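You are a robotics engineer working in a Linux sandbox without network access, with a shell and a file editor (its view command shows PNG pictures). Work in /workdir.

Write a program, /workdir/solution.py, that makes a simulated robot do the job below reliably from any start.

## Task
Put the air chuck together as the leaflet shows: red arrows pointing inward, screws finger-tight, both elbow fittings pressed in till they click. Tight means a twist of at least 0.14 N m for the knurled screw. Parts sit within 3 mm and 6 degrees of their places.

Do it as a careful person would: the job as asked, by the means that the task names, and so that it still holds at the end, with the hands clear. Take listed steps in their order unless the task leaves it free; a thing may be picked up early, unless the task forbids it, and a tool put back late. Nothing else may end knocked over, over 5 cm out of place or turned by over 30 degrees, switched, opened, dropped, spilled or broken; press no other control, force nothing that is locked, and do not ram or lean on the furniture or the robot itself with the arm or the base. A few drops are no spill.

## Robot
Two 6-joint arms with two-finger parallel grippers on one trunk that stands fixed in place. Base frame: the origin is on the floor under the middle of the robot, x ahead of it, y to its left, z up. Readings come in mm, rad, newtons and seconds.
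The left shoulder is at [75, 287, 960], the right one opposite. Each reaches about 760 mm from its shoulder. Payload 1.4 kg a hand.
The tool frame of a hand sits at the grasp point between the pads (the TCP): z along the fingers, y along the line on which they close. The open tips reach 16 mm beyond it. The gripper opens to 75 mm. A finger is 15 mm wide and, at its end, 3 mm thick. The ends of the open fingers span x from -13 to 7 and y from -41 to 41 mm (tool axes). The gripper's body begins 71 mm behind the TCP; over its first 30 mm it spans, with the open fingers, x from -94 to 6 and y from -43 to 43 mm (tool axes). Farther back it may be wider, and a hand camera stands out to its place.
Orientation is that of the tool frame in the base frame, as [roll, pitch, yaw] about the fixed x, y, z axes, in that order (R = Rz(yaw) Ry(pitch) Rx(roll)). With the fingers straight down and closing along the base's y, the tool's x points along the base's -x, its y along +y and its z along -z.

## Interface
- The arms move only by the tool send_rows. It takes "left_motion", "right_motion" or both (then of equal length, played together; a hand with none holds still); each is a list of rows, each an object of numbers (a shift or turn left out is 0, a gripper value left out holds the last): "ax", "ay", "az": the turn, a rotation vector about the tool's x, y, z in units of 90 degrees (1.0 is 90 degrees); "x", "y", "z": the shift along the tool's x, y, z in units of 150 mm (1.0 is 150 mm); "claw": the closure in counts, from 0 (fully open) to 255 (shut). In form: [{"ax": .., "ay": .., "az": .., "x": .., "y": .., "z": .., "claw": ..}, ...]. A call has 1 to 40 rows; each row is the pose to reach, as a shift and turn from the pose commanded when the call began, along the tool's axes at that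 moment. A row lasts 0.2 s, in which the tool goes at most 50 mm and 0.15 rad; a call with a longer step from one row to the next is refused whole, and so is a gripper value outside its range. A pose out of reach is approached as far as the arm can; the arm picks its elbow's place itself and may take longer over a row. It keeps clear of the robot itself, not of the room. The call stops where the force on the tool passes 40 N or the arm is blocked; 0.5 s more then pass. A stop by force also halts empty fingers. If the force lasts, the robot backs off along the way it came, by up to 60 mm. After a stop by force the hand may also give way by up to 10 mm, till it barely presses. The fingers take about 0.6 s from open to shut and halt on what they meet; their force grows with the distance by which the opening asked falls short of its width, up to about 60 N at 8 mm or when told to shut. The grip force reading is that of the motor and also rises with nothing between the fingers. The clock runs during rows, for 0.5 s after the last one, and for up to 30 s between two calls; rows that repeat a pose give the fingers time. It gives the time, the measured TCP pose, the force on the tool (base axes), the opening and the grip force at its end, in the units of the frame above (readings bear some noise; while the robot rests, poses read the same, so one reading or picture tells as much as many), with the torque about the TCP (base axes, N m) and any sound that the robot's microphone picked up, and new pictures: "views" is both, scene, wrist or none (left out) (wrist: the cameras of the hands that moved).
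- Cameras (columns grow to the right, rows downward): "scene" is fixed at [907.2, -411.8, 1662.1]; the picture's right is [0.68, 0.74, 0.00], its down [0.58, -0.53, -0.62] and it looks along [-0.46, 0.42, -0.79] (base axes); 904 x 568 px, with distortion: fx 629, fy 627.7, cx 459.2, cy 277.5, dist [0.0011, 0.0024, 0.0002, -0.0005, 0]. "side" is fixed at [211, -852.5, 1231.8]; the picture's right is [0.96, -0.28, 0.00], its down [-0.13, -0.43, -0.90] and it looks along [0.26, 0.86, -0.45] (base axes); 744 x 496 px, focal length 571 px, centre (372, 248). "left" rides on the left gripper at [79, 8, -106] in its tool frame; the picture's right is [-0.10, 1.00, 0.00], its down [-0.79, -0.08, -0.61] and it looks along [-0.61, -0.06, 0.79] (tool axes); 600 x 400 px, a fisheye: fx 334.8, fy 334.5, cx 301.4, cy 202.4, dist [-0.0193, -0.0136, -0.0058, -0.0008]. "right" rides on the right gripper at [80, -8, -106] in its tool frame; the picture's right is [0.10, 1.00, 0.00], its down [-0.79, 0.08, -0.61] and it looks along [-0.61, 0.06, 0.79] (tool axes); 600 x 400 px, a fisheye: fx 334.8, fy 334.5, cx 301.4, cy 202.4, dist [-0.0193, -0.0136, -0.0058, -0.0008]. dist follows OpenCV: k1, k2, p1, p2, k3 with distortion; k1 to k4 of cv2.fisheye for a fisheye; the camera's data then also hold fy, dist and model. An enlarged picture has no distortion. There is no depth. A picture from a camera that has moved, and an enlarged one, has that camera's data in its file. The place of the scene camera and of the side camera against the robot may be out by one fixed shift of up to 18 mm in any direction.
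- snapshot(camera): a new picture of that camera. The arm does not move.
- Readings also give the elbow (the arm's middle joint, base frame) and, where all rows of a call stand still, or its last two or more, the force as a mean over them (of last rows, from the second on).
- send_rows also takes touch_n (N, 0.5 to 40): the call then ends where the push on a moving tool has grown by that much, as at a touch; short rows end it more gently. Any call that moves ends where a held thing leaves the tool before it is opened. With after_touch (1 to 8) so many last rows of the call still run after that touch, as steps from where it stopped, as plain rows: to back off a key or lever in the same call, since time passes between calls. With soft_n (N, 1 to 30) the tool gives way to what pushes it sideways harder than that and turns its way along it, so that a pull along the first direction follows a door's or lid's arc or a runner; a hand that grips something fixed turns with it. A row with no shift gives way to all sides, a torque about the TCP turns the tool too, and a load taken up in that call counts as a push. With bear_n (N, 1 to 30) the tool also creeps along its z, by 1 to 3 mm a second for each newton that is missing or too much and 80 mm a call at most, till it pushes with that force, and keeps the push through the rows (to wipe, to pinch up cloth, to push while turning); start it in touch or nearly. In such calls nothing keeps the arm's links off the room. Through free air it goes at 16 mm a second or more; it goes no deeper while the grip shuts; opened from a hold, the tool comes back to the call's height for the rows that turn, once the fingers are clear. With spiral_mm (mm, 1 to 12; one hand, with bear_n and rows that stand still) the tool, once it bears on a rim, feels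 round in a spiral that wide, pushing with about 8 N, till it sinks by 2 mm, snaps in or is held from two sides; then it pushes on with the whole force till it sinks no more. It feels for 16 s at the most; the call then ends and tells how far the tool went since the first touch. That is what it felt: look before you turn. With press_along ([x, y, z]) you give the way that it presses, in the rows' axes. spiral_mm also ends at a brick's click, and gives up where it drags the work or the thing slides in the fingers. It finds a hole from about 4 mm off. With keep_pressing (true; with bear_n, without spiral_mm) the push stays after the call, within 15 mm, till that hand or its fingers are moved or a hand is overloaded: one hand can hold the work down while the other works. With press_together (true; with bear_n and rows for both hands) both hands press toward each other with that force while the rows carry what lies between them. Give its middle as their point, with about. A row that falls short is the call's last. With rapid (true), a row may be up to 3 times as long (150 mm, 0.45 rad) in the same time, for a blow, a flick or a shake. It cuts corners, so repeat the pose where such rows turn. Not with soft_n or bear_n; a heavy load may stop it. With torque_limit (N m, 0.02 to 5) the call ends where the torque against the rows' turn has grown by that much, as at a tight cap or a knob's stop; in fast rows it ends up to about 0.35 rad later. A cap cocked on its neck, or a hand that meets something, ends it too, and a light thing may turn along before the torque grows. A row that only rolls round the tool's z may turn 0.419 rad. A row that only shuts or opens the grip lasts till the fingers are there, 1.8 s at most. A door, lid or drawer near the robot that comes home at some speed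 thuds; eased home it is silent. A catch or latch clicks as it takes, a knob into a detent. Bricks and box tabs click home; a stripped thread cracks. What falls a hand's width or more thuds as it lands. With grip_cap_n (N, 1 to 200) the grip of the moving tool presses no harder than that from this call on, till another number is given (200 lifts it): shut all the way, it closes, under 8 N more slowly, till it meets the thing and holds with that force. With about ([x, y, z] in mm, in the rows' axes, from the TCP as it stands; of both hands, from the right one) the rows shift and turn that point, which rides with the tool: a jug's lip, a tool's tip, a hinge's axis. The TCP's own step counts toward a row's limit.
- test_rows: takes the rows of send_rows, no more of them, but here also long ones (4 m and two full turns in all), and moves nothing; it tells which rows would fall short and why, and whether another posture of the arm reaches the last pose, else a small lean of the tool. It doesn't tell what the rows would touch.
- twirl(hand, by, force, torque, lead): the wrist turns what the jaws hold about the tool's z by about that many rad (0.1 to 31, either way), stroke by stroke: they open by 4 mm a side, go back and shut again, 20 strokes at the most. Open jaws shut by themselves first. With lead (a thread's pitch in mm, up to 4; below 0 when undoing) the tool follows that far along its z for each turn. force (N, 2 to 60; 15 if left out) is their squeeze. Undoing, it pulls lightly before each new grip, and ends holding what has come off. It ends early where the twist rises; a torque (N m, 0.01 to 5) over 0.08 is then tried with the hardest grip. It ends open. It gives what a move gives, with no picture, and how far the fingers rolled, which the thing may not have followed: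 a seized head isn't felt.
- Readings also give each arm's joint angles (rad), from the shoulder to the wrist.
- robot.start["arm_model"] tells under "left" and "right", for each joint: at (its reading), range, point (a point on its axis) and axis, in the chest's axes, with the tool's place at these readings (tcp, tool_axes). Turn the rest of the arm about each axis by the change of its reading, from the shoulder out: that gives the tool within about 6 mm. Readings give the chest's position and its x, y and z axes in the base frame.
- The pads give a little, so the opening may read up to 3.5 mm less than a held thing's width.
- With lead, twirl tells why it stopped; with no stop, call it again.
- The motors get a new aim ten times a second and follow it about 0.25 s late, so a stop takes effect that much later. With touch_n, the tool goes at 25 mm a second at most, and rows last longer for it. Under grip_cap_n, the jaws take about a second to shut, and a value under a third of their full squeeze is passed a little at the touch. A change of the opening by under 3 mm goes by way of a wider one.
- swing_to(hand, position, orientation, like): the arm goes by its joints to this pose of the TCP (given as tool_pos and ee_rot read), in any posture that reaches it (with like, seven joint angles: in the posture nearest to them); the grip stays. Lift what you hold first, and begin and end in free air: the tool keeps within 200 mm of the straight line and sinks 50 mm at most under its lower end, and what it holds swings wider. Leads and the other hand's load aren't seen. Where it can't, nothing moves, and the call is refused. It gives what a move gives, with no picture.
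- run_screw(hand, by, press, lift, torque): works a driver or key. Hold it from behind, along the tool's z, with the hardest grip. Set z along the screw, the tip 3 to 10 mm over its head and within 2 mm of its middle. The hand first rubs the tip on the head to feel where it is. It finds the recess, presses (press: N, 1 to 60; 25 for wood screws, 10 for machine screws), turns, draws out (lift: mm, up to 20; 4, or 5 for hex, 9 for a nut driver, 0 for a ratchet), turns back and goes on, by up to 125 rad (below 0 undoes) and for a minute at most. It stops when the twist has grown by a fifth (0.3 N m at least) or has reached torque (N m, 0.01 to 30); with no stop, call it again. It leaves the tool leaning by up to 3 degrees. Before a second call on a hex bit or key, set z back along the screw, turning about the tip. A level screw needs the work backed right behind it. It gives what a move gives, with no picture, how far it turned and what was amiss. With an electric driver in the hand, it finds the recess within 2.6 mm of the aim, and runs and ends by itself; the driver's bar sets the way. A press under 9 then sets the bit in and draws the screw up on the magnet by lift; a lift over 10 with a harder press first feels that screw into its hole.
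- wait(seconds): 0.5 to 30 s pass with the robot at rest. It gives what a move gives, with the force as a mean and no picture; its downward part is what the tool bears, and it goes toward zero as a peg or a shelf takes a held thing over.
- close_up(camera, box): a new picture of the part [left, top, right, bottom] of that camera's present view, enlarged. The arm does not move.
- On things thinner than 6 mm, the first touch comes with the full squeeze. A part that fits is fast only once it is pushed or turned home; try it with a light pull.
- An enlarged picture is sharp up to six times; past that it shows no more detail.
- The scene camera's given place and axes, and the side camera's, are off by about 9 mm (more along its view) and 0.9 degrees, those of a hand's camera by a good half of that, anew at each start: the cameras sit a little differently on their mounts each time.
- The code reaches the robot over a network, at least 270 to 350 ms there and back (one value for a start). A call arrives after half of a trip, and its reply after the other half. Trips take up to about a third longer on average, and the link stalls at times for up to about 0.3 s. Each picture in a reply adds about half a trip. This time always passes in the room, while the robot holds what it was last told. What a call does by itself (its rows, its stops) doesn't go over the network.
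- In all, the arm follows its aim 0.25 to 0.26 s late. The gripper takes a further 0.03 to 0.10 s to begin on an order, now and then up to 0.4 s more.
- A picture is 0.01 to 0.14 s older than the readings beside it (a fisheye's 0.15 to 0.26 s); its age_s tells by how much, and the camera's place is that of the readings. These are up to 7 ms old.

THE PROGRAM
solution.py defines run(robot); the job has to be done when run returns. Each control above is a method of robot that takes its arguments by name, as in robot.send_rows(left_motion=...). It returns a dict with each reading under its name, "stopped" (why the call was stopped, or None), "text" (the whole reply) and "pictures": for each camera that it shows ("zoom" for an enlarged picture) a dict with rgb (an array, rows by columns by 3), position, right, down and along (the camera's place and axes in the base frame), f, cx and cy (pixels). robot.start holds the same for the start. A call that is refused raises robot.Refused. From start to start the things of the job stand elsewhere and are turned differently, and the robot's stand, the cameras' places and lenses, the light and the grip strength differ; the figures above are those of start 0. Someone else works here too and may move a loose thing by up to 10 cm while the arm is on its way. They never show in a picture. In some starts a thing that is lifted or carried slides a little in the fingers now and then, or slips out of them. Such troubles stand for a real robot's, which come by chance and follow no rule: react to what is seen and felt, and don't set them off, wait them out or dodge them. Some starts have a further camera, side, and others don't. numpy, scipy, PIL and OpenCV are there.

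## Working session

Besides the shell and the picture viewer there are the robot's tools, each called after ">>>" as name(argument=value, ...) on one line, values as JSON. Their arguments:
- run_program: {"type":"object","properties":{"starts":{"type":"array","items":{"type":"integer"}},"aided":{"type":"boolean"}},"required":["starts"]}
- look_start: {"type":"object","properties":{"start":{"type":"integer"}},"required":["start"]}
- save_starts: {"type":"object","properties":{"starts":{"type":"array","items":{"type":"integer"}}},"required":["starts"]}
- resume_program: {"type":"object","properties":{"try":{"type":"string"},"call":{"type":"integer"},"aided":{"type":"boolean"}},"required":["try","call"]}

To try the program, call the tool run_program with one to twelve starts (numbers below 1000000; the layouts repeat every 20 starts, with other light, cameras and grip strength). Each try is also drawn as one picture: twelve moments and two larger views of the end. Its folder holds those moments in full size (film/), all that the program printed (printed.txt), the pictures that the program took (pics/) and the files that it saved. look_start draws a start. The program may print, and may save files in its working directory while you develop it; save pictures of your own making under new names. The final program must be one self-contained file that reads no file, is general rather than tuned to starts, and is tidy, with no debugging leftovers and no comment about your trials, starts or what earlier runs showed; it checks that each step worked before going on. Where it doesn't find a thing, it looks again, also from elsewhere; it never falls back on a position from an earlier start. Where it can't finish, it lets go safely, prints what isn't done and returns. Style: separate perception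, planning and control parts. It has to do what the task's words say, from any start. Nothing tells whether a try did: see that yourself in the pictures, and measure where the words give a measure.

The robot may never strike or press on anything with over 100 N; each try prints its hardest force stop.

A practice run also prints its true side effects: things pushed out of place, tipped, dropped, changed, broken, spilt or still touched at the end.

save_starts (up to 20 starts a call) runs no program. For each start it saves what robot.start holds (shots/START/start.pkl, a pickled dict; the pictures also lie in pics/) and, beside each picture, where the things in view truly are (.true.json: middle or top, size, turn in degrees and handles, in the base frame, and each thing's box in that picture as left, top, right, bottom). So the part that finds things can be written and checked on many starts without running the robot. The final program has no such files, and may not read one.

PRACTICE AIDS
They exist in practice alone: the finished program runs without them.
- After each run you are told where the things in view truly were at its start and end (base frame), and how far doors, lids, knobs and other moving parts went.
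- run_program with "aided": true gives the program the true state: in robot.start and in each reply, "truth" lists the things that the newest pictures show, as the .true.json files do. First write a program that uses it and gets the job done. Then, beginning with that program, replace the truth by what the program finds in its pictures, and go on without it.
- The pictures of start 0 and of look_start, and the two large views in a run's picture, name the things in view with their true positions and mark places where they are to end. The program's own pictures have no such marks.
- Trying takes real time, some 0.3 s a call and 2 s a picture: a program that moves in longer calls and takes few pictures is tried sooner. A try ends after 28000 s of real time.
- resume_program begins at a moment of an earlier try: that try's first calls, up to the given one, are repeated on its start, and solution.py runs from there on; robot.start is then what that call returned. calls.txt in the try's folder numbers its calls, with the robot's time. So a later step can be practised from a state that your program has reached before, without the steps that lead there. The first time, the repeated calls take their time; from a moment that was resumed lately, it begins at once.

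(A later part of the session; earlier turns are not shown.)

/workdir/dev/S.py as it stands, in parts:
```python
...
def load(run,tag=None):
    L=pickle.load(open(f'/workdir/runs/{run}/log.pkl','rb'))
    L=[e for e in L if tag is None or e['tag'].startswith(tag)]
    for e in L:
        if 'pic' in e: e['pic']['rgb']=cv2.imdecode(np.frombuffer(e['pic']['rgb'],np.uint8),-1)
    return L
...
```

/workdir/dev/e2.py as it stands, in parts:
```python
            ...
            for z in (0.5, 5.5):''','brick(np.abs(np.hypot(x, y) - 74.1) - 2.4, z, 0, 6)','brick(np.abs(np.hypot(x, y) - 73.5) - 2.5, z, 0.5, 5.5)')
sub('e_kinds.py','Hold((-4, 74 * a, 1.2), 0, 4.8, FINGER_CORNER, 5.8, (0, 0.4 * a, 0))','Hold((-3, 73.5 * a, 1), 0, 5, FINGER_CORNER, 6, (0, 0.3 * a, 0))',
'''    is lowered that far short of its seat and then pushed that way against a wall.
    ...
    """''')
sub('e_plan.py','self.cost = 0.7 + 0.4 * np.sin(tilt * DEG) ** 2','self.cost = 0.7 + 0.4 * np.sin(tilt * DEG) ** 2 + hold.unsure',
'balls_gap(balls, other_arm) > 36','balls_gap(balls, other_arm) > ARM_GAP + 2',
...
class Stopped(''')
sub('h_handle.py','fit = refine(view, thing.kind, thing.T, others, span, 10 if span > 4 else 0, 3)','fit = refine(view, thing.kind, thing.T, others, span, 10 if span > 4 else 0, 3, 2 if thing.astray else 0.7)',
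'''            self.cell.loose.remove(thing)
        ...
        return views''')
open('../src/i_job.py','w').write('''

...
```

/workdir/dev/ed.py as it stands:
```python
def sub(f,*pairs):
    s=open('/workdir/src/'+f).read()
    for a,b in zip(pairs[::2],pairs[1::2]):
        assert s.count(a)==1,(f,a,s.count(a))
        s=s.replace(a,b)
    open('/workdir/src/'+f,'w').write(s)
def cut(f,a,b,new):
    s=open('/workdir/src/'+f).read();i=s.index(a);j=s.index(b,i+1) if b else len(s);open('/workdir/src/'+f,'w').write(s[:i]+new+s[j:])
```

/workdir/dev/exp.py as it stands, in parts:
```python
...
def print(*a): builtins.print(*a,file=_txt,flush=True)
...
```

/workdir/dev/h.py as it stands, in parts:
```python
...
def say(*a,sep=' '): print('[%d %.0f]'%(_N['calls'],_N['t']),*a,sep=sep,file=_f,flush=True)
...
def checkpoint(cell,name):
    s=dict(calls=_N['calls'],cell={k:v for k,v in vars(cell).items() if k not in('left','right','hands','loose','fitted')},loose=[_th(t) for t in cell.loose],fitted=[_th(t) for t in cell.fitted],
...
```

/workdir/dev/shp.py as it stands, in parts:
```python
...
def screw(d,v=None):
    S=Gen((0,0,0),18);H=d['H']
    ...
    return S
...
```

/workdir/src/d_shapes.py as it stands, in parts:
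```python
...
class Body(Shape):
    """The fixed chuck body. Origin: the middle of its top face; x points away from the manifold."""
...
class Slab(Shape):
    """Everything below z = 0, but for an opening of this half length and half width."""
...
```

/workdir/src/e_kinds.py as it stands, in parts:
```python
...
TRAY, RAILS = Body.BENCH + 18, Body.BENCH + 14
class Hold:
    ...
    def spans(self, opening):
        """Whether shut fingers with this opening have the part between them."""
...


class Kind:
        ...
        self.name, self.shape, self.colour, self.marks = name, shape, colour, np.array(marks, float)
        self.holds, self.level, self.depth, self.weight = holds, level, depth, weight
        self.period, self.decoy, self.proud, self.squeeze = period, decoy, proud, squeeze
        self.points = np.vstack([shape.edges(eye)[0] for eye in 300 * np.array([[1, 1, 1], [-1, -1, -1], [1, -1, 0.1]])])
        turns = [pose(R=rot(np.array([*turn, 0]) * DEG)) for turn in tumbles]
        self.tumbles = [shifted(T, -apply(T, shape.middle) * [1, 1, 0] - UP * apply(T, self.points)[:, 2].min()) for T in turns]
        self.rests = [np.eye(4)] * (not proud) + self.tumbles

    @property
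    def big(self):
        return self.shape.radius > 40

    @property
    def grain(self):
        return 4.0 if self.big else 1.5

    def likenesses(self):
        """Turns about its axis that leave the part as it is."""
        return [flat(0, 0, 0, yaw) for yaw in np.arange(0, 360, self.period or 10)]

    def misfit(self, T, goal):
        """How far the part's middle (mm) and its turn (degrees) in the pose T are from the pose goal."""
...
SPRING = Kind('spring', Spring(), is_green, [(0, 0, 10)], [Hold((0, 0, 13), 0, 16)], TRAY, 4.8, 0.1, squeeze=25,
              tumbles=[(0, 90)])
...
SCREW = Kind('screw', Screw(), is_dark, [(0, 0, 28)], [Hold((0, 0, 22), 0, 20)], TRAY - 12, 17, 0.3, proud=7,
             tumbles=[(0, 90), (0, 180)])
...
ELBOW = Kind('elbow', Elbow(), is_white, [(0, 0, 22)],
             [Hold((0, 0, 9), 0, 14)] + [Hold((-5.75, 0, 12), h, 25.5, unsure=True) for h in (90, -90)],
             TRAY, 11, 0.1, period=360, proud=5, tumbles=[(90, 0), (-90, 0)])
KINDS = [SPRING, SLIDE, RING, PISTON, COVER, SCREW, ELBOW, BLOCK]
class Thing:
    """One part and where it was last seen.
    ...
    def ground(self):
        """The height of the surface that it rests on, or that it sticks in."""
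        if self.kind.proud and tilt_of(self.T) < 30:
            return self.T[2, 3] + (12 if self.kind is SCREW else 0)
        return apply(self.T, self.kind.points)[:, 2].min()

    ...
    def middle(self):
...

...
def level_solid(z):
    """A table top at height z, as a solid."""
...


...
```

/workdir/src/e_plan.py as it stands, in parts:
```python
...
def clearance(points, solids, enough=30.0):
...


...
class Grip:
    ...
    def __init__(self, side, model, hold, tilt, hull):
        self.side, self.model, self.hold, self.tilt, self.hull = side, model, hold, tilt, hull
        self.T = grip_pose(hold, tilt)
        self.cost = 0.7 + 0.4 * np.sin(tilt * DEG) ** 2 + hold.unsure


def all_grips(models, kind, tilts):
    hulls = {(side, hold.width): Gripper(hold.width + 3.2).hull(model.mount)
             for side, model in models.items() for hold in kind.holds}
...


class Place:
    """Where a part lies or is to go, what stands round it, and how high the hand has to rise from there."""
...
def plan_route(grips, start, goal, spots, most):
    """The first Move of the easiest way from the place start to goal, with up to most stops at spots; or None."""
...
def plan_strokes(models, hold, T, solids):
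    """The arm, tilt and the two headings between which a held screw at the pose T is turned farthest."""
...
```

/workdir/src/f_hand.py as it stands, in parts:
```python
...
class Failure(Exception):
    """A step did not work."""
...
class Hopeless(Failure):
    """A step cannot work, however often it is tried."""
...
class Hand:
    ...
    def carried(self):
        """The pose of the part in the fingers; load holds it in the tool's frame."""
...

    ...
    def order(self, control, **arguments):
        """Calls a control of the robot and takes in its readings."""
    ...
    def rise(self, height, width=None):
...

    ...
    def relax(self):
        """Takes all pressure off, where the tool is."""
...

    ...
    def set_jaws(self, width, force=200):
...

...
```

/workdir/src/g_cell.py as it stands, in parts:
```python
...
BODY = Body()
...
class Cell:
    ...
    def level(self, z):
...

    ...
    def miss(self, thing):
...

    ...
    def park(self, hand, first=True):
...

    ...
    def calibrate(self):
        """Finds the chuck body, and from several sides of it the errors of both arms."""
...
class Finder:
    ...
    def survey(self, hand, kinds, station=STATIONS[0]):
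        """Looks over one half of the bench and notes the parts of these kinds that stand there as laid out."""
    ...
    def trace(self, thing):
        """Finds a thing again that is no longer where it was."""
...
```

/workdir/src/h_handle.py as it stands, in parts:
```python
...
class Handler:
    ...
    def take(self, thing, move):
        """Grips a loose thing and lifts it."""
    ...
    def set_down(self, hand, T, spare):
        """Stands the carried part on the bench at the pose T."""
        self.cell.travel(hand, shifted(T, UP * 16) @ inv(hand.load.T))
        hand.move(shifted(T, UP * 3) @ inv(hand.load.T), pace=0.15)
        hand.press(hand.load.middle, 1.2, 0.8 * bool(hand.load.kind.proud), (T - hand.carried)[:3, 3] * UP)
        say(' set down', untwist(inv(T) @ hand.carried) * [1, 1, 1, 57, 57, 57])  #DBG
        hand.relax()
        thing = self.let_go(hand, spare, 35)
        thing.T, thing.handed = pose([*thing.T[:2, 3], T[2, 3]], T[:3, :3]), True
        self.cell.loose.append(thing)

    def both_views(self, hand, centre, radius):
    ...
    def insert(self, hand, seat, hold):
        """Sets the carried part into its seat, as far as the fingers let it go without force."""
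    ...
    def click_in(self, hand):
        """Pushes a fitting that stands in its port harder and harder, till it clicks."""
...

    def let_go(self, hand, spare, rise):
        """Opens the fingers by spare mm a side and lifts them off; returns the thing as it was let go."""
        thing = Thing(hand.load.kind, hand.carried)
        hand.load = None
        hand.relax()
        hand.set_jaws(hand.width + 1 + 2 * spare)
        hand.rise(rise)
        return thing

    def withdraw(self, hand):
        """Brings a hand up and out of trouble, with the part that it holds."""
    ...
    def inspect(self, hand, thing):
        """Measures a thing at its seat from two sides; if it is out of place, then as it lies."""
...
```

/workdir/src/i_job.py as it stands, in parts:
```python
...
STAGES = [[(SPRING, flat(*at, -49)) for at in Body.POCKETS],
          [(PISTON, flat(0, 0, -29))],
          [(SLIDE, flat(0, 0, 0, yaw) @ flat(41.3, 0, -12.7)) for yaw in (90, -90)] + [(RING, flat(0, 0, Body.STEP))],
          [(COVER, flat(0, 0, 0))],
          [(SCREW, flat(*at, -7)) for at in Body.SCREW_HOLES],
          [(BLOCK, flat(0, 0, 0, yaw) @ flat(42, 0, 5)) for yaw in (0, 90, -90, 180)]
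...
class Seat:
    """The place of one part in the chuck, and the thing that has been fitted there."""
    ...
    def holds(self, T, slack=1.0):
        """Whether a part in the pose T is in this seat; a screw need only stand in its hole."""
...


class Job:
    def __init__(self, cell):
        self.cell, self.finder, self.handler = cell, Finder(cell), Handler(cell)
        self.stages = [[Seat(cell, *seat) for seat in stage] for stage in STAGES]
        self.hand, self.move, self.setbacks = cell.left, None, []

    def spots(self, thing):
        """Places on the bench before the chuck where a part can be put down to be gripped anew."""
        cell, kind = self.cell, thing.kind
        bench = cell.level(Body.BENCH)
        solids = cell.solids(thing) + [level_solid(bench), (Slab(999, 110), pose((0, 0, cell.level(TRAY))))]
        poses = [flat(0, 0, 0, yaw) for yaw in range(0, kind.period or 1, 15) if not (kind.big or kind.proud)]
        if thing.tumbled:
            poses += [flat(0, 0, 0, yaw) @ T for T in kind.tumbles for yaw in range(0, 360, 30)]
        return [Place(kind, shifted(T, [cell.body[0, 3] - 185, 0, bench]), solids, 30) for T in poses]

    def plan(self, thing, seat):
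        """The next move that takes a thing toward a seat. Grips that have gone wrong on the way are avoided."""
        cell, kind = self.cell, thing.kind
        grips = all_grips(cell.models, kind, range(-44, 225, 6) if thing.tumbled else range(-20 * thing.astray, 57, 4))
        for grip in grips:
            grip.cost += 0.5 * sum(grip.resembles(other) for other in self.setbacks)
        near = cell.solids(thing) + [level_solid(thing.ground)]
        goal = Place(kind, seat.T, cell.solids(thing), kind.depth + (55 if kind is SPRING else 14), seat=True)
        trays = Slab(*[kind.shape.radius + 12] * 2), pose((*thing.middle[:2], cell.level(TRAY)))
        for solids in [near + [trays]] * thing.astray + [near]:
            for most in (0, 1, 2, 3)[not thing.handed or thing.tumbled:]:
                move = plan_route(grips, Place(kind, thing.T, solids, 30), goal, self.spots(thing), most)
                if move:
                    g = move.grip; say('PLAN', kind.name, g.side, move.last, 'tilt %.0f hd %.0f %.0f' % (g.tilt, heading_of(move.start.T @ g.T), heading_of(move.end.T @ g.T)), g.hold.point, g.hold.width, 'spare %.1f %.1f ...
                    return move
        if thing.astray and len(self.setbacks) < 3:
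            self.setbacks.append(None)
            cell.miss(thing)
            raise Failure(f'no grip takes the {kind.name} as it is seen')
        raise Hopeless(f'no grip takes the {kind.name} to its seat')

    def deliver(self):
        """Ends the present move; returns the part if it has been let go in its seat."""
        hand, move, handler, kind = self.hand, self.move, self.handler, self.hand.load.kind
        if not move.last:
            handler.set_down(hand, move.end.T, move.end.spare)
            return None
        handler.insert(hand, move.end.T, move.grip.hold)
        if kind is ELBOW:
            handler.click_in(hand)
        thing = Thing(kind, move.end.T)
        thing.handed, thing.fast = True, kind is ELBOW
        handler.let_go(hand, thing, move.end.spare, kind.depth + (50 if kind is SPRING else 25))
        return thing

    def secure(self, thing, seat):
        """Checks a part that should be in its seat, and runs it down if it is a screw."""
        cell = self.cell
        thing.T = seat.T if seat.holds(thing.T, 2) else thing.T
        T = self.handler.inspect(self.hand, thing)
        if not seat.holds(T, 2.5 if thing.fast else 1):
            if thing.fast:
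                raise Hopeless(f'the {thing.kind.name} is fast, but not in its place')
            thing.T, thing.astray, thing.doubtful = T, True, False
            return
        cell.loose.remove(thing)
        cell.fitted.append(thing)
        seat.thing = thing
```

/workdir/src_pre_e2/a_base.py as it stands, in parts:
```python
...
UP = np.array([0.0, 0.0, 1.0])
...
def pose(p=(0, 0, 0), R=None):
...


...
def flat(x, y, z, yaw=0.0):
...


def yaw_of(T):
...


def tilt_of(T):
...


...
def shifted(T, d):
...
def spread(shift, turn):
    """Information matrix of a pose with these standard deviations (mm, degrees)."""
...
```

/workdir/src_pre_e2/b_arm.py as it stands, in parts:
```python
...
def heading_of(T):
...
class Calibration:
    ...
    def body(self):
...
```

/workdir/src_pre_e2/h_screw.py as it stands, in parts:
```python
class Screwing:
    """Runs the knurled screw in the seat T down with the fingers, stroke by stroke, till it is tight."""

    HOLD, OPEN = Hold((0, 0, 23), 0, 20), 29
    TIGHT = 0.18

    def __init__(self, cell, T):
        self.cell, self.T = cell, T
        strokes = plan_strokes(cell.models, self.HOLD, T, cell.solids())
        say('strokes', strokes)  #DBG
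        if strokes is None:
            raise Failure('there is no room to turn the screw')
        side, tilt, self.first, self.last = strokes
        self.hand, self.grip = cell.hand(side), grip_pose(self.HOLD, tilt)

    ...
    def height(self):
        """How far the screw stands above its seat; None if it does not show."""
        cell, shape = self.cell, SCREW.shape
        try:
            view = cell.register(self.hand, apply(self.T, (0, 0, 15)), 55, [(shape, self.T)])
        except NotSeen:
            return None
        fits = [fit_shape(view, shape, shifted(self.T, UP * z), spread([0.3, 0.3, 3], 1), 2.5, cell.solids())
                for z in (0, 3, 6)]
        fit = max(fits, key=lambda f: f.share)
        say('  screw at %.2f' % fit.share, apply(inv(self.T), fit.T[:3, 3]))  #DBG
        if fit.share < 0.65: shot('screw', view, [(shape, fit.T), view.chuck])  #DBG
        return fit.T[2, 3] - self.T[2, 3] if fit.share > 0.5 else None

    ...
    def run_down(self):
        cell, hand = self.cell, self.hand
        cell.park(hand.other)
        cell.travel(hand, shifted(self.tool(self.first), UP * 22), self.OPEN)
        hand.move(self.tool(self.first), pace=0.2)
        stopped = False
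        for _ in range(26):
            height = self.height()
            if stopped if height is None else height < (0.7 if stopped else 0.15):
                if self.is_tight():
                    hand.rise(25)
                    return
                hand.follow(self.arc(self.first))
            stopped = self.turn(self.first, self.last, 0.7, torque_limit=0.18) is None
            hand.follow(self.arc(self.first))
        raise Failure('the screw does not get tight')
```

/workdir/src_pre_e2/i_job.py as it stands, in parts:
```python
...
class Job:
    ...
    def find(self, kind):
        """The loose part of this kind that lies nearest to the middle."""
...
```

```bash
cd /workdir; sed -n 150,200p src/g_cell.py; cat src/d_shapes.py | sed -n 1,420p
```

```text
        say('body', hand.side, 'share %.2f' % fit.share, fit.count, 'off', untwist(inv(self.body) @ fit.T) * [1, 1, 1, 57, 57, 57])  #DBG
        if fit.share < 0.68:
            shot('body', view, [(BODY, fit.T)])  #DBG
            return False
        calibration.add(hand.side, hand.q, hand.strain, inv(fit.T) @ view.camera, fit.info)
        self.body = calibration.body
        return True

    def calibrate(self):
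        """Finds the chuck body, and from several sides of it the errors of both arms."""
        calibration = Calibration(self.models, self.body[:3, 3])
        for hand in self.hands:
            hand.follow([hand.joints(self.lookout(hand, 380, 300, 0))], 75)
        stations = [(260, -30, 40, 10), (220, -85, 25, 10), (220, 12, 28, 10), (170, -30, 22, 0), (200, -55, 38, 15),
                    (300, -5, 30, 0), (260, -60, 30, 15), (240, -15, 35, 15), (200, -45, 28, 10)]
        for hand in self.hands:
            for aside in (300, 380, 220):
                if self.sight_fingers(hand, calibration):
                    break
                self.travel(hand, self.lookout(hand, 420, aside, 10))
            else:
                raise Failure(f'the {hand.side} camera does not find its fingers')
            sightings = 0
            for distance, heading, elevation, above in stations:
                T = look_pose(hand.model, self.body[:3, 3], distance, heading * hand.linkage.sign, elevation, above)
                if sightings < 6 and hand.model.room(T) > 0.02:
                    self.travel(hand, T, 75)
                    sightings += self.sight_body(hand, calibration, 18 if sightings else 80)
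            if sightings < 4:
                raise Failure('the chuck body is not found')
            self.park(hand)
        say('calibrated', calibration.place, *[h.model.values * np.r_[[1e3] * 18, 1, 1, 1, 1e3, 1e3, 1e3] for h in self.hands], sep='\n')  #DBG


# ======================================================================================
# Finding the loose parts, as they are laid out or wherever they have got to
# ======================================================================================


class Finder:
    STATIONS = [(330, 300, 12), (380, 220, 20), (360, 380, 8)]

    def __init__(self, cell):
        self.cell = cell

    def is_new(self, kind, fit):
        """Whether a fit is good, and not that of a thing which is known already."""
        known = [thing.solid for thing in self.cell.fitted + self.cell.loose]
        core = apply(fit.T, kind.marks if kind.big else [kind.shape.middle])
        return fit.share > (0.45 if kind.big else 0.62) and fit.count > 40 and (kind.big or clearance(core, known) > 1)


# ======================================================================================
# Perception: the parts as the leaflet draws them
# ======================================================================================


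def shades(rgb):
    return np.sqrt(rgb + 4) * 16


def greenness(rgb):
    r, g, b = np.moveaxis(rgb, -1, 0)
    return np.clip((g - np.maximum(r, b)) / (g + 12) * 500, 0, 90)[..., None]


def filled_greenness(rgb):
    """Greenness with the gaps between a spring's coils closed."""
    disc = cv2.getStructuringElement(cv2.MORPH_ELLIPSE, (21, 21))
    return cv2.morphologyEx(cv2.blur(greenness(rgb), (3, 3)), cv2.MORPH_CLOSE, disc)[..., None]


def redness(rgb):
    r, g, b = np.moveaxis(rgb, -1, 0)
    return np.clip(((r - 1.6 * g) / (r + 12) + np.minimum(b - 0.8 * g, 0) / (r + 12) * 2) * 300, 0, 90)[..., None]


def is_green(rgb):
    return greenness(rgb)[..., 0] > 30


def is_red(rgb):
    return redness(rgb)[..., 0] > 20


def is_yellow(rgb):
    return (rgb[..., 1] > 1.35 * rgb[..., 2] + 4) & (rgb[..., 0] > 0.9 * rgb[..., 1])


def is_dark(rgb):
    return rgb.max(-1) < 0.75 * np.median(rgb.max(-1))


def is_grey(rgb):
    return rgb.min(-1) > 0.75 * rgb.max(-1) - 3


def is_white(rgb):
    return is_grey(rgb) & (rgb.min(-1) > 0.95 * np.median(rgb.max(-1)))


class Shape:
    """Edges that show in a picture, true to within rough mm, and the solid that hides what lies behind it."""

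    cue = staticmethod(shades)
    rough = 0.12

    def __init__(self, middle, radius):
        self.middle, self.radius = np.array(middle, float), radius
        self.curves = []

    def add(self, P, D, weight=1.0, thick=0.0):
        """Points and directions of an edge; with thick, of the core of a round rod, whose two flanks show."""
        self.curves.append((P, np.broadcast_to(D, P.shape), np.full(len(P), weight), thick))

    def circle(self, r, z, at=(0, 0), n=16, keep=None, T=np.eye(4), **options):
        a = (np.arange(n) + 0.5) * 2 * np.pi / n
        P = np.c_[at[0] + r * np.cos(a), at[1] + r * np.sin(a), np.full(n, z)]
        kept = slice(None) if keep is None else keep(P[:, 0], P[:, 1])
        self.add(apply(T, P[kept]), np.c_[-np.sin(a), np.cos(a), np.zeros(n)][kept] @ T[:3, :3].T, **options)

    def line(self, a, b, n=6, weight=1.0, thick=0.0):
        a, b = np.array(a, float), np.array(b, float)
        self.add(np.linspace(a, b, n + 2)[1:-1], unit(b - a), weight, thick)

    def outline(self, corners, gap=2.0, weight=1.0):
        corners = np.array(corners, float)
        for a, b in zip(corners, np.roll(corners, -1, axis=0)):
            self.line(a, b, max(int(norm(b - a) / gap + 0.37), 1), weight)

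    def column(self, r, low, high, at=(0, 0), n=4):
        self.line((*at, low), (*at, high), n, thick=r)

    def distance(self, x, y, z):
        """About how far points lie outside of the solid."""
        return np.full(np.shape(x), 99.0)

    def edges(self, eye):
        edges = []
        for P, D, W, thick in self.curves:
            if not thick:
                edges.append((P, D, W))
                continue
            way = eye - P
            way -= D * np.sum(way * D, 1, keepdims=True)
            far = np.maximum(np.linalg.norm(way, axis=1, keepdims=True), thick)
            toward, aside = way * (thick / far) ** 2, np.cross(D, way) * thick / far * np.sqrt(1 - (thick / far) ** 2)
            edges += [(P + toward + aside, D, W), (P + toward - aside, D, W)]
        return [np.concatenate(e) for e in zip(*edges)]


def brick(side, z, low, high, chamfer=0.0):
    """Distance from an upright prism; side is the distance from its wall."""
    end = np.maximum(z - high, low - z)
    return np.maximum(np.maximum(side, end), (side + end + chamfer) * 0.707)


def well(side, z, top, chamfer, bottom=-999.0):
    """Depth inside an upright hole with a chamfered mouth."""
    return np.minimum(np.maximum(-side, (z - top + chamfer - side) * 0.707), z - bottom)


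def oblong(x, y, half_x, half_y):
    a, b = np.abs(x) - half_x, np.abs(y) - half_y
    return np.maximum(np.maximum(a, b), (a + b) * 0.707)


def rectangle(x0, x1, y0, y1, z):
    return np.array([[x0, y0, z], [x1, y0, z], [x1, y1, z], [x0, y1, z]], float)


def facing(P, D, inward, eye):
    """Edge directions turned so that the solid lies on the side to which their picture normal points."""
    return D * np.sign(np.sum(np.cross(D, eye - P) * inward, 1))[:, None]


class Body(Shape):
    """The fixed chuck body. Origin: the middle of its top face; x points away from the manifold."""

    SCREW_HOLES = [(x, y) for x in (42.43, -42.43) for y in (42.43, -42.43)]
    POCKETS = [28 * np.array([np.cos(a * DEG), np.sin(a * DEG)]) for a in (0, 120, 240)]
    PORTS = [(-106.0, 25.0), (-106.0, -25.0)]
    FLOOR, NOTCH, STEP, MANIFOLD, PLATE, BENCH = -44.2, -12.0, -6.0, -30.0, -52.0, -64.0

    def __init__(self):
        super().__init__((-20, 0, -25), 165)
        for r, z in ((49.9, -1), (50.9, 0)):
            self.circle(r, z, n=90, keep=lambda x, y: np.abs(x) > 10)
        for r, z in ((69.5, 0), (70.5, -1), (75.4, -6.1), (76, -6.7)):
            self.circle(r, z, n=110)
        self.column(76, self.PLATE, -7, n=10)
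        for at in self.SCREW_HOLES:
            self.circle(5.8, 0, at)
            self.circle(5, -0.8, at)
        for at in self.POCKETS:
            self.circle(9.25, self.FLOOR, at, 20)
            self.circle(8.25, self.FLOOR - 1, at, 20)
        for at in self.PORTS:
            self.circle(5, self.MANIFOLD, at)
            self.circle(4.25, self.MANIFOLD - 0.75, at)
        for a in (1, -1):
            self.column(3, 0, 6.8, (64 * a, 0))
            self.circle(1.8, 8, (64 * a, 0), 8)
            for z in (0, self.NOTCH):
                self.line((-8.25, 68 * a, z), (8.25, 68 * a, z))
            for x in (8.25, -8.25):
                for z in (0, self.NOTCH):
                    self.line((x, 52 * a, z), (x, 68 * a, z))
                for y in (49.2, 68):
                    self.line((x, y * a, -1), (x, y * a, self.NOTCH), 4)
            self.line((-126, 45 * a, -30.1), (-80, 45 * a, -30.1), 14)
            self.line((-126, 103.6 * a, -51.7), (90, 103.6 * a, -51.7), 30, 0.3)
        for x in (-130, -76.4):
            self.line((x, -41, -30.1), (x, 41, -30.1), 20)
        for x in (-134.6, 98.3):
            self.line((x, -95, -51.7), (x, 95, -51.7), 30, 0.3)

    def distance(self, x, y, z):
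        r, ax, ay = np.hypot(x, y), np.abs(x), np.abs(y)
        d = np.minimum(brick(r - 70.5, z, -70, 0, 1), brick(r - 76, z, -70, -6.1, 0.6))
        d = np.maximum(d, well(r - 49.9, z, 0, 1, self.FLOOR))
        d = np.maximum(d, well(np.maximum(ax - 8.25, ay - 68), z, 0, 0, self.NOTCH))
        d = np.maximum(d, well(np.hypot(ax - 42.43, ay - 42.43) - 5, z, 0, 0.8, -12))
        pocket = np.minimum(np.hypot(x - 28, y), np.hypot(x + 14, ay - 24.25)) - 8.25
        d = np.maximum(d, np.minimum(well(pocket, z, self.FLOOR, 1, -49), self.FLOOR + 1 - z))
        manifold = np.maximum(brick(oblong(x + 103.2, y, 26, 44.2), z, -70, self.MANIFOLD),
                              well(np.hypot(x + 106, ay - 25) - 4.25, z, self.MANIFOLD, 0.75, -45))
        plate = np.maximum(brick(oblong(x + 18, y, 116, 103), z, -70, self.PLATE), 60 - r)
        return np.minimum.reduce([d, manifold, plate, brick(np.hypot(ax - 64, y) - 3, z, -5, 8, 1.2)])


class Spring(Shape):
    """Origin: the middle of its foot. Only its outline is used, in the green cue."""

    cue = staticmethod(filled_greenness)
    rough = 0.5

    def __init__(self):
        super().__init__((0, 0, 10), 13)
        self.column(7.55, 2, 18, n=14)
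        for z in (1.8, 18.2):
            self.circle(6.45, z, n=32, thick=1.2)

    def edges(self, eye):
        P, D, W = super().edges(eye)
        outline = (D[:, 2] > 0.5) | ((np.hypot(P[:, 0], P[:, 1]) > 6.45) & (np.abs(P[:, 2] - 10) > 8.2))
        return P[outline], facing(P, D, self.middle - P, eye)[outline], W[outline]

    def distance(self, x, y, z):
        return brick(np.hypot(x, y) - 7.6, z, 0.6, 19.4, 1)


class Piston(Shape):
    """Origin: the middle of its underside."""

    def __init__(self):
        super().__init__((0, 0, 8), 51)
        for r, z, n in ((49.5, 1.4, 90), (49.5, 5.2, 90), (48.7, 6, 90), (23, 6, 44), (23, 16.2, 44), (22.2, 17, 44),
                        (14.7, 17, 28), (13.9, 16.2, 28)):
            self.circle(r, z, n=n)
        self.column(23, 6, 16)

    def distance(self, x, y, z):
        r = np.hypot(x, y)
        return np.maximum(np.minimum(brick(r - 49.5, z, 0.5, 6, 0.8), brick(r - 23, z, 0.5, 17, 0.8)),
                          well(r - 13.9, z, 17, 0.8))


class Slide(Shape):
    """Origin: the middle of its underside; the arrow points along -x."""

    def __init__(self):
        super().__init__((0, 0, 6), 28)
        self.outline(rectangle(-26, 26, -8, 8, 12))
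        self.outline(rectangle(-21, 26, -8, 8, 0))
        self.outline([(-21.7, 0, 12.5), (-2.1, 4.9, 12.5), (-2.1, -4.9, 12.5)], 1.2)
        self.line((-26, -8, 4.2), (-26, 8, 4.2), 7)
        for y in (8, -8):
            self.line((26, y, 0), (26, y, 12), 5)
            self.line((-26, y, 4.2), (-26, y, 12), 4)
            self.line((-21, y, 0), (-26, y, 4.2), 3)

    def distance(self, x, y, z):
        return np.maximum(brick(oblong(x, y, 26, 8), z, 0, 12), (-21 - x) * 0.643 - z * 0.766)


class Ring(Shape):
    """Origin: the middle of its underside."""

    cue = staticmethod(redness)
    rough = 0.3

    def __init__(self):
        super().__init__((0, 0, 3), 77)
        for r in (76.1, 70.9):
            for z in (0.5, 5.5):
                self.circle(r, z, n=120)

    def edges(self, eye):
        P, D, W = super().edges(eye)
        way, out = eye - P, P[:, :2] * np.sign(np.hypot(P[:, 0], P[:, 1]) - 74)[:, None]
        outline = np.sum(way[:, :2] * out, 1) * way[:, 2] * (P[:, 2] - 3) < 0
        return P[outline], facing(P, D, np.c_[-out / 74, 1 - P[:, 2] / 3], eye)[outline], W[outline]

    def distance(self, x, y, z):
        return brick(np.abs(np.hypot(x, y) - 73.5) - 2.5, z, 0.5, 5.5)


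class Cover(Shape):
    """Origin: the middle of its underside; the dowel holes lie on x."""

    def __init__(self):
        super().__init__((0, 0, 5), 76)
        for r, z, n in ((75, 0.8, 110), (75, 9, 110), (74, 10, 110), (22.8, 10, 40), (22, 9.2, 40), (22, 0.6, 40)):
            self.circle(r, z, n=n)
        for wider, z in ((0.8, 10), (0, 9.2)):
            for at in Body.SCREW_HOLES:
                self.circle(5.5 + wider, z, at)
            for x in (64, -64):
                self.circle(3.25 + wider, z, (x, 0), 12)
        for yaw in (0, 90, 180, 270):
            for e, z in ((0.8, 10), (0, 9.2), (0, 5)):
                self.outline(apply(flat(0, 0, 0, yaw), rectangle(29.75 - e, 54.25 + e, -6.25 - e, 6.25 + e, z)), 2.5)

    def distance(self, x, y, z):
        r, ax, ay = np.hypot(x, y), np.abs(x), np.abs(y)
        holes = np.minimum.reduce([r - 22, np.hypot(ax - 42.43, ay - 42.43) - 5.5, np.hypot(ax - 64, y) - 3.25])
        pockets = np.maximum(np.abs(np.maximum(ax, ay) - 42) - 12.25, np.minimum(ax, ay) - 6.25)
        return np.maximum.reduce([brick(r - 75, z, 0, 10, 1), well(holes, z, 10, 0.8), well(pockets, z, 10, 0.8, 5)])


class Screw(Shape):
    """Origin: the middle of its tip."""

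    SHANK, TOP = 17.0, 30.0

    def __init__(self):
        super().__init__((0, 0, 20), 21)
        self.circle(9.7, self.TOP, n=40)
        self.circle(9.7, self.SHANK + 0.3, n=40)
        self.column(9.75, self.SHANK + 1, self.TOP - 1, n=10)
        self.column(4.8, 1, self.SHANK, n=12)
        self.circle(4.3, 0.3, n=16, weight=0.3)

    def distance(self, x, y, z):
        r = np.hypot(x, y)
        return np.minimum(brick(r - 9.7, z, self.SHANK + 0.3, self.TOP), brick(r - 4.7, z, 0.3, 20, 0.6))


class Block(Shape):
    """Origin: the middle of its underside; the ridge runs along x."""

    def __init__(self):
        super().__init__((0, 0, 11.5), 18)
        self.outline(rectangle(-11.9, 11.9, -6, 6, 0.2), 1.5)
        self.outline(rectangle(-11.9, 11.9, -3.1, 3.1, 22.9), 1.5)
        for y in (1, -1):
            self.line((-11.9, 6 * y, 18.8), (11.9, 6 * y, 18.8), 14)
            for x in (11.9, -11.9):
                self.line((x, 6 * y, 1), (x, 6 * y, 18.8), 10)
                self.line((x, 6 * y, 18.8), (x, 3.1 * y, 22.9), 3)

    def distance(self, x, y, z):
        return np.maximum(brick(oblong(x, y, 11.9, 6), z, 0.2, 22.9), (np.abs(y) - 6) * 0.816 + (z - 18.8) * 0.577)


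class Elbow(Shape):
    """Origin: the middle of the shoulder over its stem; the blue collar points along -x."""

    STEM = 11.0

    def __init__(self):
        super().__init__((-3, 0, 10), 23)
        for r, z in ((7, 0.3), (7, 22), (5, 24)):
            self.circle(r, z, n=24)
        self.column(7, 1, 22, n=14)
        self.column(4, 1 - self.STEM, 0, n=8)
        self.line((-7, 0, 16), (-16, 0, 16), 7, thick=6)
        for r, out in ((5.9, 15.7), (5.2, 16.2), (5.1, 18.5), (3.3, 18.5)):
            self.circle(r, out, n=18, T=pose((0, 0, 16), rot([0, -np.pi / 2, 0])))

    def distance(self, x, y, z):
        r, around = np.hypot(x, y), np.hypot(y, z - 16)
        return np.minimum.reduce([brick(r - 7, z - 24, -40, 0, 2).clip(0.3 - z), brick(r - 4, z, -self.STEM, 5),
                                  brick(around - 6, -x, 0, 15.9), brick(around - 5.1, -x, 0, 18.5)])


class Group(Shape):
    """Several shapes, each with its pose, as one."""

    def __init__(self, members):
        super().__init__(members[0][0].middle, members[0][0].radius)
        self.members = members

    def edges(self, eye):
        parts = [(T, *shape.edges(apply(inv(T), eye))) for shape, T in self.members]
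        return [np.concatenate(e) for e in zip(*[(apply(T, P), D @ T[:3, :3].T, W) for T, P, D, W in parts])]

    def distance(self, x, y, z):
        P = np.stack([x, y, z], -1)
        return np.min([shape.distance(*np.moveaxis(apply(inv(T), P), -1, 0)) for shape, T in self.members], axis=0)


class Gripper(Shape):
    """A gripper at some opening, in its tool frame: a solid a little too big, and points on its hull."""

    def __init__(self, width):
        super().__init__((-20, 0, -50), 135)
        self.width = width

    @staticmethod
    def back_edge(z):
        return np.interp(-z, [-16, 22, 36, 44], [-5, -41, -65, -94])

    @staticmethod
    def thickness(z):
        return np.interp(-z, [-16, 10, 57], [3.0, 8.5, 27])

    def distance(self, x, y, z):
        out = np.abs(y) - self.width / 2
        finger = np.maximum.reduce([z - 16, -110 - z, x - 7, (self.back_edge(z) - x) * 0.7, -out, out - self.thickness(z)])
        return np.minimum(finger, brick(oblong(x + 44, y, 50, 50), z, -170, -68)) - 1.5

    def hull(self, mount):
        P = []
        for z in np.r_[np.arange(16, -30, -2.5), np.arange(-30, -72, -7)]:
            for x in np.linspace(7, self.back_edge(z), 6):
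                for out in (self.width / 2, self.width / 2 + self.thickness(z)):
                    P += [(x, out, z), (x, -out, z)]
        body = np.mgrid[-94:7:20, -46:47:23, -131:-70:30].reshape(3, -1).T
        camera = apply(mount, np.mgrid[-20:21:10, -18:19:18, -26:5:15].reshape(3, -1).T)
        stalk = np.linspace([10, 0, -120], mount[:3, 3] - 12 * mount[:3, 2], 8)
        return np.vstack([P, body, camera, stalk])


class Fingertips(Shape):
    """The outline of both fingers as their own camera sees it, in the tool frame."""

    LINES = [((7, 2.9, 15), (7, 6.1, -3), 14), ((7, 6.9, -10), (7, 19.6, -40), 16), ((7, 0, 16), (7, 2.4, 16), 4)]
    BACK = [((5, 0, 16), (-3, 0, 16.45), 8), ((-10.2, 0.28, 12), (-22.5, 0.48, -2), 12),
            ((-24.5, 0.66, -5), (-40.7, 1.87, -22), 12)]

    def __init__(self, width):
        super().__init__((0, 0, 0), 0)
        for a, b, n in self.LINES + (self.BACK if width > 30 else []):
            for side in (1, -1):
                self.line(*((np.array([a, b]) + [0, width / 2, 0]) * [1, side, 1]), n)


class Slab(Shape):
    """Everything below z = 0, but for an opening of this half length and half width."""

    def __init__(self, half_x=-999.0, half_y=-999.0):
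        super().__init__((0, 0, 0), 3000)
        self.half_x, self.half_y = half_x, half_y

    def distance(self, x, y, z):
        return np.maximum(z, np.minimum(self.half_x - np.abs(x), self.half_y - np.abs(y)))
```

```bash
cd /workdir; cat > dev/e3.py <<'EOF'
from ed import *
sub('e_kinds.py','''    @property
    def ground(self):''','''    @property
    def tumbled(self):
        return tilt_of(self.T) > 35

    @property
    def ground(self):''','if self.kind.proud and tilt_of(self.T) < 30:','if self.kind.proud and not self.tumbled:')
sub('e_plan.py','''+ hold.unsure
''','''+ hold.unsure

    def resembles(self, other):
        return self.side == other.side and self.hold is other.hold and abs(self.tilt - other.tilt) <= 8
''')
sub('h_handle.py','''        thing = self.let_go(hand, spare, 35)
        thing.T, thing.handed = pose([*thing.T[:2, 3], T[2, 3]], T[:3, :3]), True
        self.cell.loose.append(thing)
''','''        self.let_go(hand, pose([*hand.carried[:2, 3], T[2, 3]], T[:3, :3]), spare, 35)
''','''    def let_go(self, hand, spare, rise):
        """Opens the fingers by spare mm a side and lifts them off; returns the thing as it was let go."""
        thing = Thing(hand.load.kind, hand.carried)
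        hand.load = None
        hand.relax()
        hand.set_jaws(hand.width + 1 + 2 * spare)
        hand.rise(rise)
        return thing
''','''    def let_go(self, hand, T, spare, rise):
        """Leaves the part in the pose T: opens the fingers by spare mm a side and lifts them off."""
        thing, hand.load = hand.load, None
        thing.T, thing.handed = T, True
        self.cell.loose.append(thing)
        hand.relax()
        hand.set_jaws(hand.width + 1 + 2 * spare)
        hand.rise(rise)
''','''            hand.relax()
            if 'snap' in hand.heard or 'click' in hand.heard:
                return
        raise Failure('the fitting does not click')
''','''            hand.load.fast = 'snap' in hand.heard or 'click' in hand.heard
            hand.relax()
            if hand.load.fast:
                return
''')
cut('i_job.py','class Job:',None,'''class Job:
    """Fills the seats in the leaflet's order. setbacks are the grips that have gone wrong for the present seat."""

    def __init__(self, cell):
        self.cell, self.finder, self.handler = cell, Finder(cell), Handler(cell)
        self.stages = [[Seat(cell, *seat) for seat in stage] for stage in STAGES]
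        self.hand, self.move, self.setbacks = cell.left, None, []

    # ---- choosing

    def pick(self, seat):
        """The loose part for a seat: one that is in it already, else one that has been moved, else the nearest."""
        return min(self.finder.find(seat.kind),
                   key=lambda thing: (not seat.holds(thing.T), not thing.astray, not thing.handed, abs(thing.T[1, 3])))

    def spot(self, kind):
        """A free place on the bench before the chuck."""
        return np.array([self.cell.body[0, 3] - 150 - max(kind.shape.radius, 35), 0, self.cell.level(Body.BENCH)])

    def stops(self, thing):
        """The ways in which a part can be put down there, to be gripped anew."""
        cell, kind = self.cell, thing.kind
        solids = cell.solids(thing) + [level_solid(cell.level(Body.BENCH)), (Slab(999, 110), pose((0, 0, cell.level(TRAY))))]
        poses = [flat(0, 0, 0, yaw) for yaw in range(0, kind.period or 1, 15) if not (kind.big or kind.proud)]
        if thing.tumbled:
            poses += [flat(0, 0, 0, yaw) @ T for T in kind.tumbles for yaw in range(0, 360, 30)]
        return [Place(kind, shifted(T, self.spot(kind)), solids, 30) for T in poses]

    def plan(self, thing, seat):
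        """The next move that takes a thing toward a seat."""
        cell, kind = self.cell, thing.kind
        grips = all_grips(cell.models, kind, range(-44, 225, 6) if thing.tumbled else range(-20 * thing.astray, 57, 4))
        for grip in grips:
            grip.cost += 0.25 * sum(map(grip.resembles, self.setbacks))
        near = cell.solids(thing) + [level_solid(thing.ground)]
        goal = Place(kind, seat.T, cell.solids(thing), kind.depth + (55 if kind is SPRING else 14), seat=True)
        trays = Slab(*[kind.shape.radius + 12] * 2), pose((*thing.middle[:2], cell.level(TRAY)))
        for solids in [near + [trays]] * thing.astray + [near]:
            for most in (0, 1, 2, 3)[not thing.handed or thing.tumbled:]:
                move = plan_route(grips, Place(kind, thing.T, solids, 30), goal, self.stops(thing), most)
                if move:
                    g = move.grip; say('PLAN', kind.name, g.side, move.last, 'tilt %.0f hd %.0f %.0f' % (g.tilt, heading_of(move.start.T @ g.T), heading_of(move.end.T @ g.T)), g.hold.point, g.hold.width, 'spare %.1f %.1f' % (move.start.spare, move.end.spare), 'up', move.start.T[:3, 2].round(1), move.end.T[:3, 2].round(1))  #DBG
                    return move
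        checkpoint(cell, 'nogrip%d' % _N['calls'])  #DBG
        cell.miss(thing)
        raise Failure(f'no grip takes the {kind.name} to its seat')

    # ---- single steps

    def deliver(self):
        """Takes the carried part to the end of the present move and leaves it there."""
        hand, end, kind = self.hand, self.move.end, self.hand.load.kind
        if self.move.last:
            self.handler.insert(hand, end.T, self.move.grip.hold)
            if kind is ELBOW:
                self.handler.click_in(hand)
            self.handler.let_go(hand, end.T, end.spare, kind.depth + (50 if kind is SPRING else 25))
        else:
            self.handler.set_down(hand, end.T, end.spare)

    def put_aside(self):
        """Puts the carried part back where it was taken or, if that was in the chuck, on the bench."""
        T, kind = self.move.start.T, self.hand.load.kind
        if clearance(T[None, :3, 3], [(BODY, self.cell.body)]) < 22:
            T = flat(*self.spot(kind) - UP * kind.points[:, 2].min(), yaw_of(self.hand.carried))
        self.handler.set_down(self.hand, T, self.move.start.spare)

    def secure(self, thing, seat):
        """Checks a part that should be in its seat, and runs it down if it is a screw."""
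        cell = self.cell
        thing.T = seat.T
        T = self.handler.inspect(self.hand, thing)
        if not seat.holds(T, 2 if thing.fast else 1):
            thing.T, thing.astray = T, True
            raise (Hopeless if thing.fast else Failure)(f'the {thing.kind.name} is not in its place')
        if thing.kind is SCREW:
            Screwing(cell, thing).run_down()
        cell.loose.remove(thing)
        cell.fitted.append(thing)
        seat.thing = thing

    def advance(self, seat):
        """Takes the next step toward filling a seat; returns whether it is filled."""
        if not self.hand.load:
            thing = self.pick(seat)
            if seat.holds(thing.T):
                self.secure(thing, seat)
                return True
            self.move = self.plan(thing, seat)
            self.hand = self.cell.hand(self.move.grip.side)
            self.handler.take(thing, self.move)
        self.deliver()
        return False

    def prepare(self):
        self.cell.calibrate()
        self.finder.survey(self.cell.left, KINDS[:4])
        self.finder.survey(self.cell.right, KINDS[4:])
        return True

    # ---- going on after a failure

    def free_hands(self):
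        """Takes note of a part that has left the fingers, and brings both hands up."""
        hand = self.hand
        if hand.load and not self.move.grip.hold.spans(hand.width):
            say('LOST', hand.load.kind.name, hand.carried[:3, 3], hand.width, hand.heard)  #DBG
            lost = Thing(hand.load.kind, hand.carried)
            lost.astray, hand.load = True, None
            self.cell.missing.append(lost)
        for hand in self.cell.hands:
            self.handler.withdraw(hand)

    def recover(self):
        self.free_hands()
        if self.hand.load and self.setbacks.count(self.move.grip) > 1:
            self.put_aside()
        while self.cell.missing:
            self.finder.trace(self.cell.missing[-1])
            self.cell.missing.pop()

    def persist(self, step, tries):
        """Repeats a step till it returns true, and sets things right after each failure."""
        failure, self.move, self.setbacks = None, None, []
        for _ in range(tries):
            try:
                if failure:
                    self.recover()
                failure = None
                if step():
                    return
            except Hopeless:
                raise
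            except (Failure, np.linalg.LinAlgError) as error:
                say('FAILURE', error)  #DBG
                failure = error
                self.setbacks += [self.move.grip] if self.move else []
        raise Hopeless(failure or 'a part takes too many moves')

    # ---- the whole

    def fill(self, seat):
        """Fills a seat, or checks it again if it has been filled; returns whether a part had to be moved."""
        say('=== SEAT', seat.kind.name, seat.place[:3, 3], 'again' if seat.thing else '')  #DBG
        if seat.thing:
            self.cell.fitted.remove(seat.thing)
            self.cell.loose.append(seat.thing)
            seat.thing = None
        self.persist(lambda: self.advance(seat), 18)
        checkpoint(self.cell, 'n%d' % len(self.cell.fitted))  #DBG
        return self.move is not None

    def assemble(self, stage):
        """Fills a stage's seats, and looks again at each part that a later move may have disturbed."""
        waiting = list(stage)
        for _ in range(4 * len(stage)):
            seat = waiting.pop(0)
            if self.fill(seat):
                waiting += [other for other in stage if other.thing and other not in (seat, *waiting) and not other.thing.fast]
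            if not waiting:
                return
        raise Hopeless('parts keep leaving their seats')

    def finish(self):
        """Leaves nothing in the fingers and takes both hands away."""
        self.free_hands()
        if self.hand.load:
            self.put_aside()
        for hand in self.cell.hands:
            self.cell.park(hand)
        return True

    def run(self):
        try:
            self.persist(self.prepare, 3)
            for stage in self.stages:
                self.assemble(stage)
        except Hopeless as reason:
            print(f'Stopped: {reason}.')
        for _ in range(3):
            try:
                self.finish()
                break
            except Failure as reason:
                print(f'The hands are not clear yet: {reason}.')
        missing = [seat.kind.name for stage in self.stages for seat in stage if not seat.thing]
        print('Not fitted: ' + ', '.join(missing) + '.' if missing else 'The chuck is assembled.')


def run(robot):
    Job(Cell(robot)).run()
''')
sub('i_job.py','''            self.cell.park(hand)
        return True
''','''            self.cell.park(hand)
''')
sub('h_screw.py','''"""Runs the knurled screw in the seat T down''','''"""Runs a knurled screw that stands in its hole down''','''    def __init__(self, cell, T):
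        self.cell, self.T = cell, T
        strokes = plan_strokes(cell.models, self.HOLD, T, cell.solids())''','''    def __init__(self, cell, screw):
        self.cell, self.screw, self.T = cell, screw, screw.T
        strokes = plan_strokes(cell.models, self.HOLD, self.T, cell.solids(screw))''',
'spread([0.3, 0.3, 3], 1), 2.5, cell.solids())','spread([0.3, 0.3, 3], 1), 2.5, cell.solids(self.screw))',
'''            height = self.height()
''','''            height = self.height()
            self.screw.fast |= height is not None and height < SCREW.proud - 3
''')
EOF
cd dev; python e3.py; cd ..; grep -h "TEXT" runs/023_*/log.txt | sed -E 's/^\[[0-9 ]+\] //; s/[0-9.-]+/N/g' | sort | uniq -c | sort -rn | head -20; grep -h "gripped" runs/023_*/log.txt | awk '{print int($4)}' | sort -n | uniq -c | tr '\n' ';'; grep -h -B3 LOST runs/023_*/log.txt | cut -c1-200 | head -30
```

```text
   1925 TEXT ['stops so far: N, the hardest at N N']
     41 TEXT ['stopped in row N (left hand): the torque grew by the amount asked']
     24 TEXT ['stopped in row N (right hand): the torque grew by the amount asked']
     16 TEXT ['stops so far: N, the hardest at N N', 'stopped in row N (right hand): the force on the tool passed its limit at N N (the readings are from after the stop)']
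     12 TEXT ['heard: snap']
      9 TEXT ['stops so far: N, the hardest at N N', 'stopped in row N (right hand): the torque grew by the amount asked']
      8 TEXT ['stops so far: N, the hardest at N N', 'stopped in row N (left hand): the torque grew by the amount asked']
      8 TEXT ['right hand out of reach, approached as far as the arm can: row N (row N: the arm would meet the other arm; short by N mm and N rad)']
      8 TEXT ['heard: snap', 'stops so far: N, the hardest at N N']
      4 TEXT ['stopped in row N (right hand): the held thing left the tool']
      3 TEXT ['stopped in row N (left hand): the held thing left the tool']
      3 TEXT ['right hand out of reach, approached as far as the arm can: row N (row N: the arm is stretched; short by N mm and N rad)']
      3 TEXT ['left hand out of reach, approached as far as the arm can: row N (row N: the arm would meet the other arm; short by N mm and N rad)']
      3 TEXT ["right hand out of reach, approached as far as the arm can: row N (row N: the arm can't take that pose from this posture; short by N mm and N rad)"]
      2 TEXT ['stops so far: N, the hardest at N N', 'stopped in row N (left hand): the force on the tool passed its limit at N N (the readings are from after the stop)']
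      1 TEXT ['stops so far: N, the hardest at N N', 'stopped in row N (right hand): the held thing left the tool']
      1 TEXT ['right hand out of reach, approached as far as the arm can: row N (row N: the arm would meet the other arm; short by N mm and N rad)', 'stops so far: N, the hardest at N N']
      1 TEXT ["left hand out of reach, approached as far as the arm can: row N (row N: the arm can't take that pose from this posture; short by N mm and N rad)"]
      1 0;      4 3;      7 4;     13 10;      7 11;     19 12;      8 13;     48 14;     31 15;      1 17;     42 18;      5 22;     16 23;      1 44;     12 45;      2 50;      2 51;      2 52;     10 53;      2 54;[270 757]  gripped 14.8
[271 760] TEXT ['stopped in row 9 (left hand): the held thing left the tool']
[271 760] FAILURE stopped in row 9 (left hand): the held thing left the tool; the commanded pose is now the measured one
[271 760] LOST slide [439.55 284.68 791.4 ] [-116.79  284.34  -12.27] 
--
[491 1418] TEXT ['stopped in row 8 (right hand): the held thing left the tool']
[491 1418] FAILURE stopped in row 8 (right hand): the held thing left the tool; the commanded pose is now the measured one
[492 1421]    follow left err [ -3.79 -63.38  83.04 -47.36 -26.89   3.11] way [ 0.98  1.   -1.    1.   -1.   -1.  ] run [  -0.02   38.57 -191.21  152.71   -0.01   -0.01]
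[492 1421] LOST cover [565.18   8.95 826.95] [ 8.5   8.46 23.28] 
--
[238 673] TEXT ['stopped in row 10 (right hand): the held thing left the tool']
[238 673] FAILURE stopped in row 10 (right hand): the held thing left the tool; the commanded pose is now the measured one
[239 676]    follow left err [ 1.02 -1.59 -0.11 -0.21  3.73  5.31] way [-1.   -0.31 -1.    1.    1.    1.  ] run [  -1.28    0.69 -117.52  119.14    0.54    0.02]
[239 676] LOST slide [445.63   1.95 842.46] [-125.98   17.91   39.84] 
--
[174 511]  gripped 15.2
[175 514] TEXT ['stopped in row 9 (left hand): the held thing left the tool']
[175 514] FAILURE stopped in row 9 (left hand): the held thing left the tool; the commanded pose is now the measured one
[175 514] LOST slide [440.13 195.4  788.04] [-127.08  205.04  -14.23] 
--
[330 986] TEXT ['stopped in row 11 (right hand): the held thing left the tool']
[330 986] FAILURE stopped in row 11 (right hand): the held thing left the tool; the commanded pose is now the measured one
[331 988]    follow left err [ -1.67   2.95 -11.73  -8.72   1.47   0.86] way [-0.78  0.33 -1.    1.    1.    0.93] run [   0.22    1.33 -119.04  119.13   -0.     -0.07]
[331 988] LOST cover [ 625.35 -153.04  842.67] [  67.15 -138.45   40.4 ] 
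--
[353 1078] TEXT ['stopped in row 6 (right hand): the held thing left the tool']
[353 1078] FAILURE stopped in row 6 (right hand): the held thing left the tool; the commanded pose is now the measured one
[354 1080]    follow left err [ 1.   -4.49  0.94 -8.11  0.41 -0.39] way [-0.9  -0.64 -1.    1.    0.84  0.99] run [   0.1     0.36 -115.64  119.2    -0.     -0.01]
[354 1080] LOST cover [ 629.81 -143.26  845.11] [  71.36 -128.55   42.84] 
--
```

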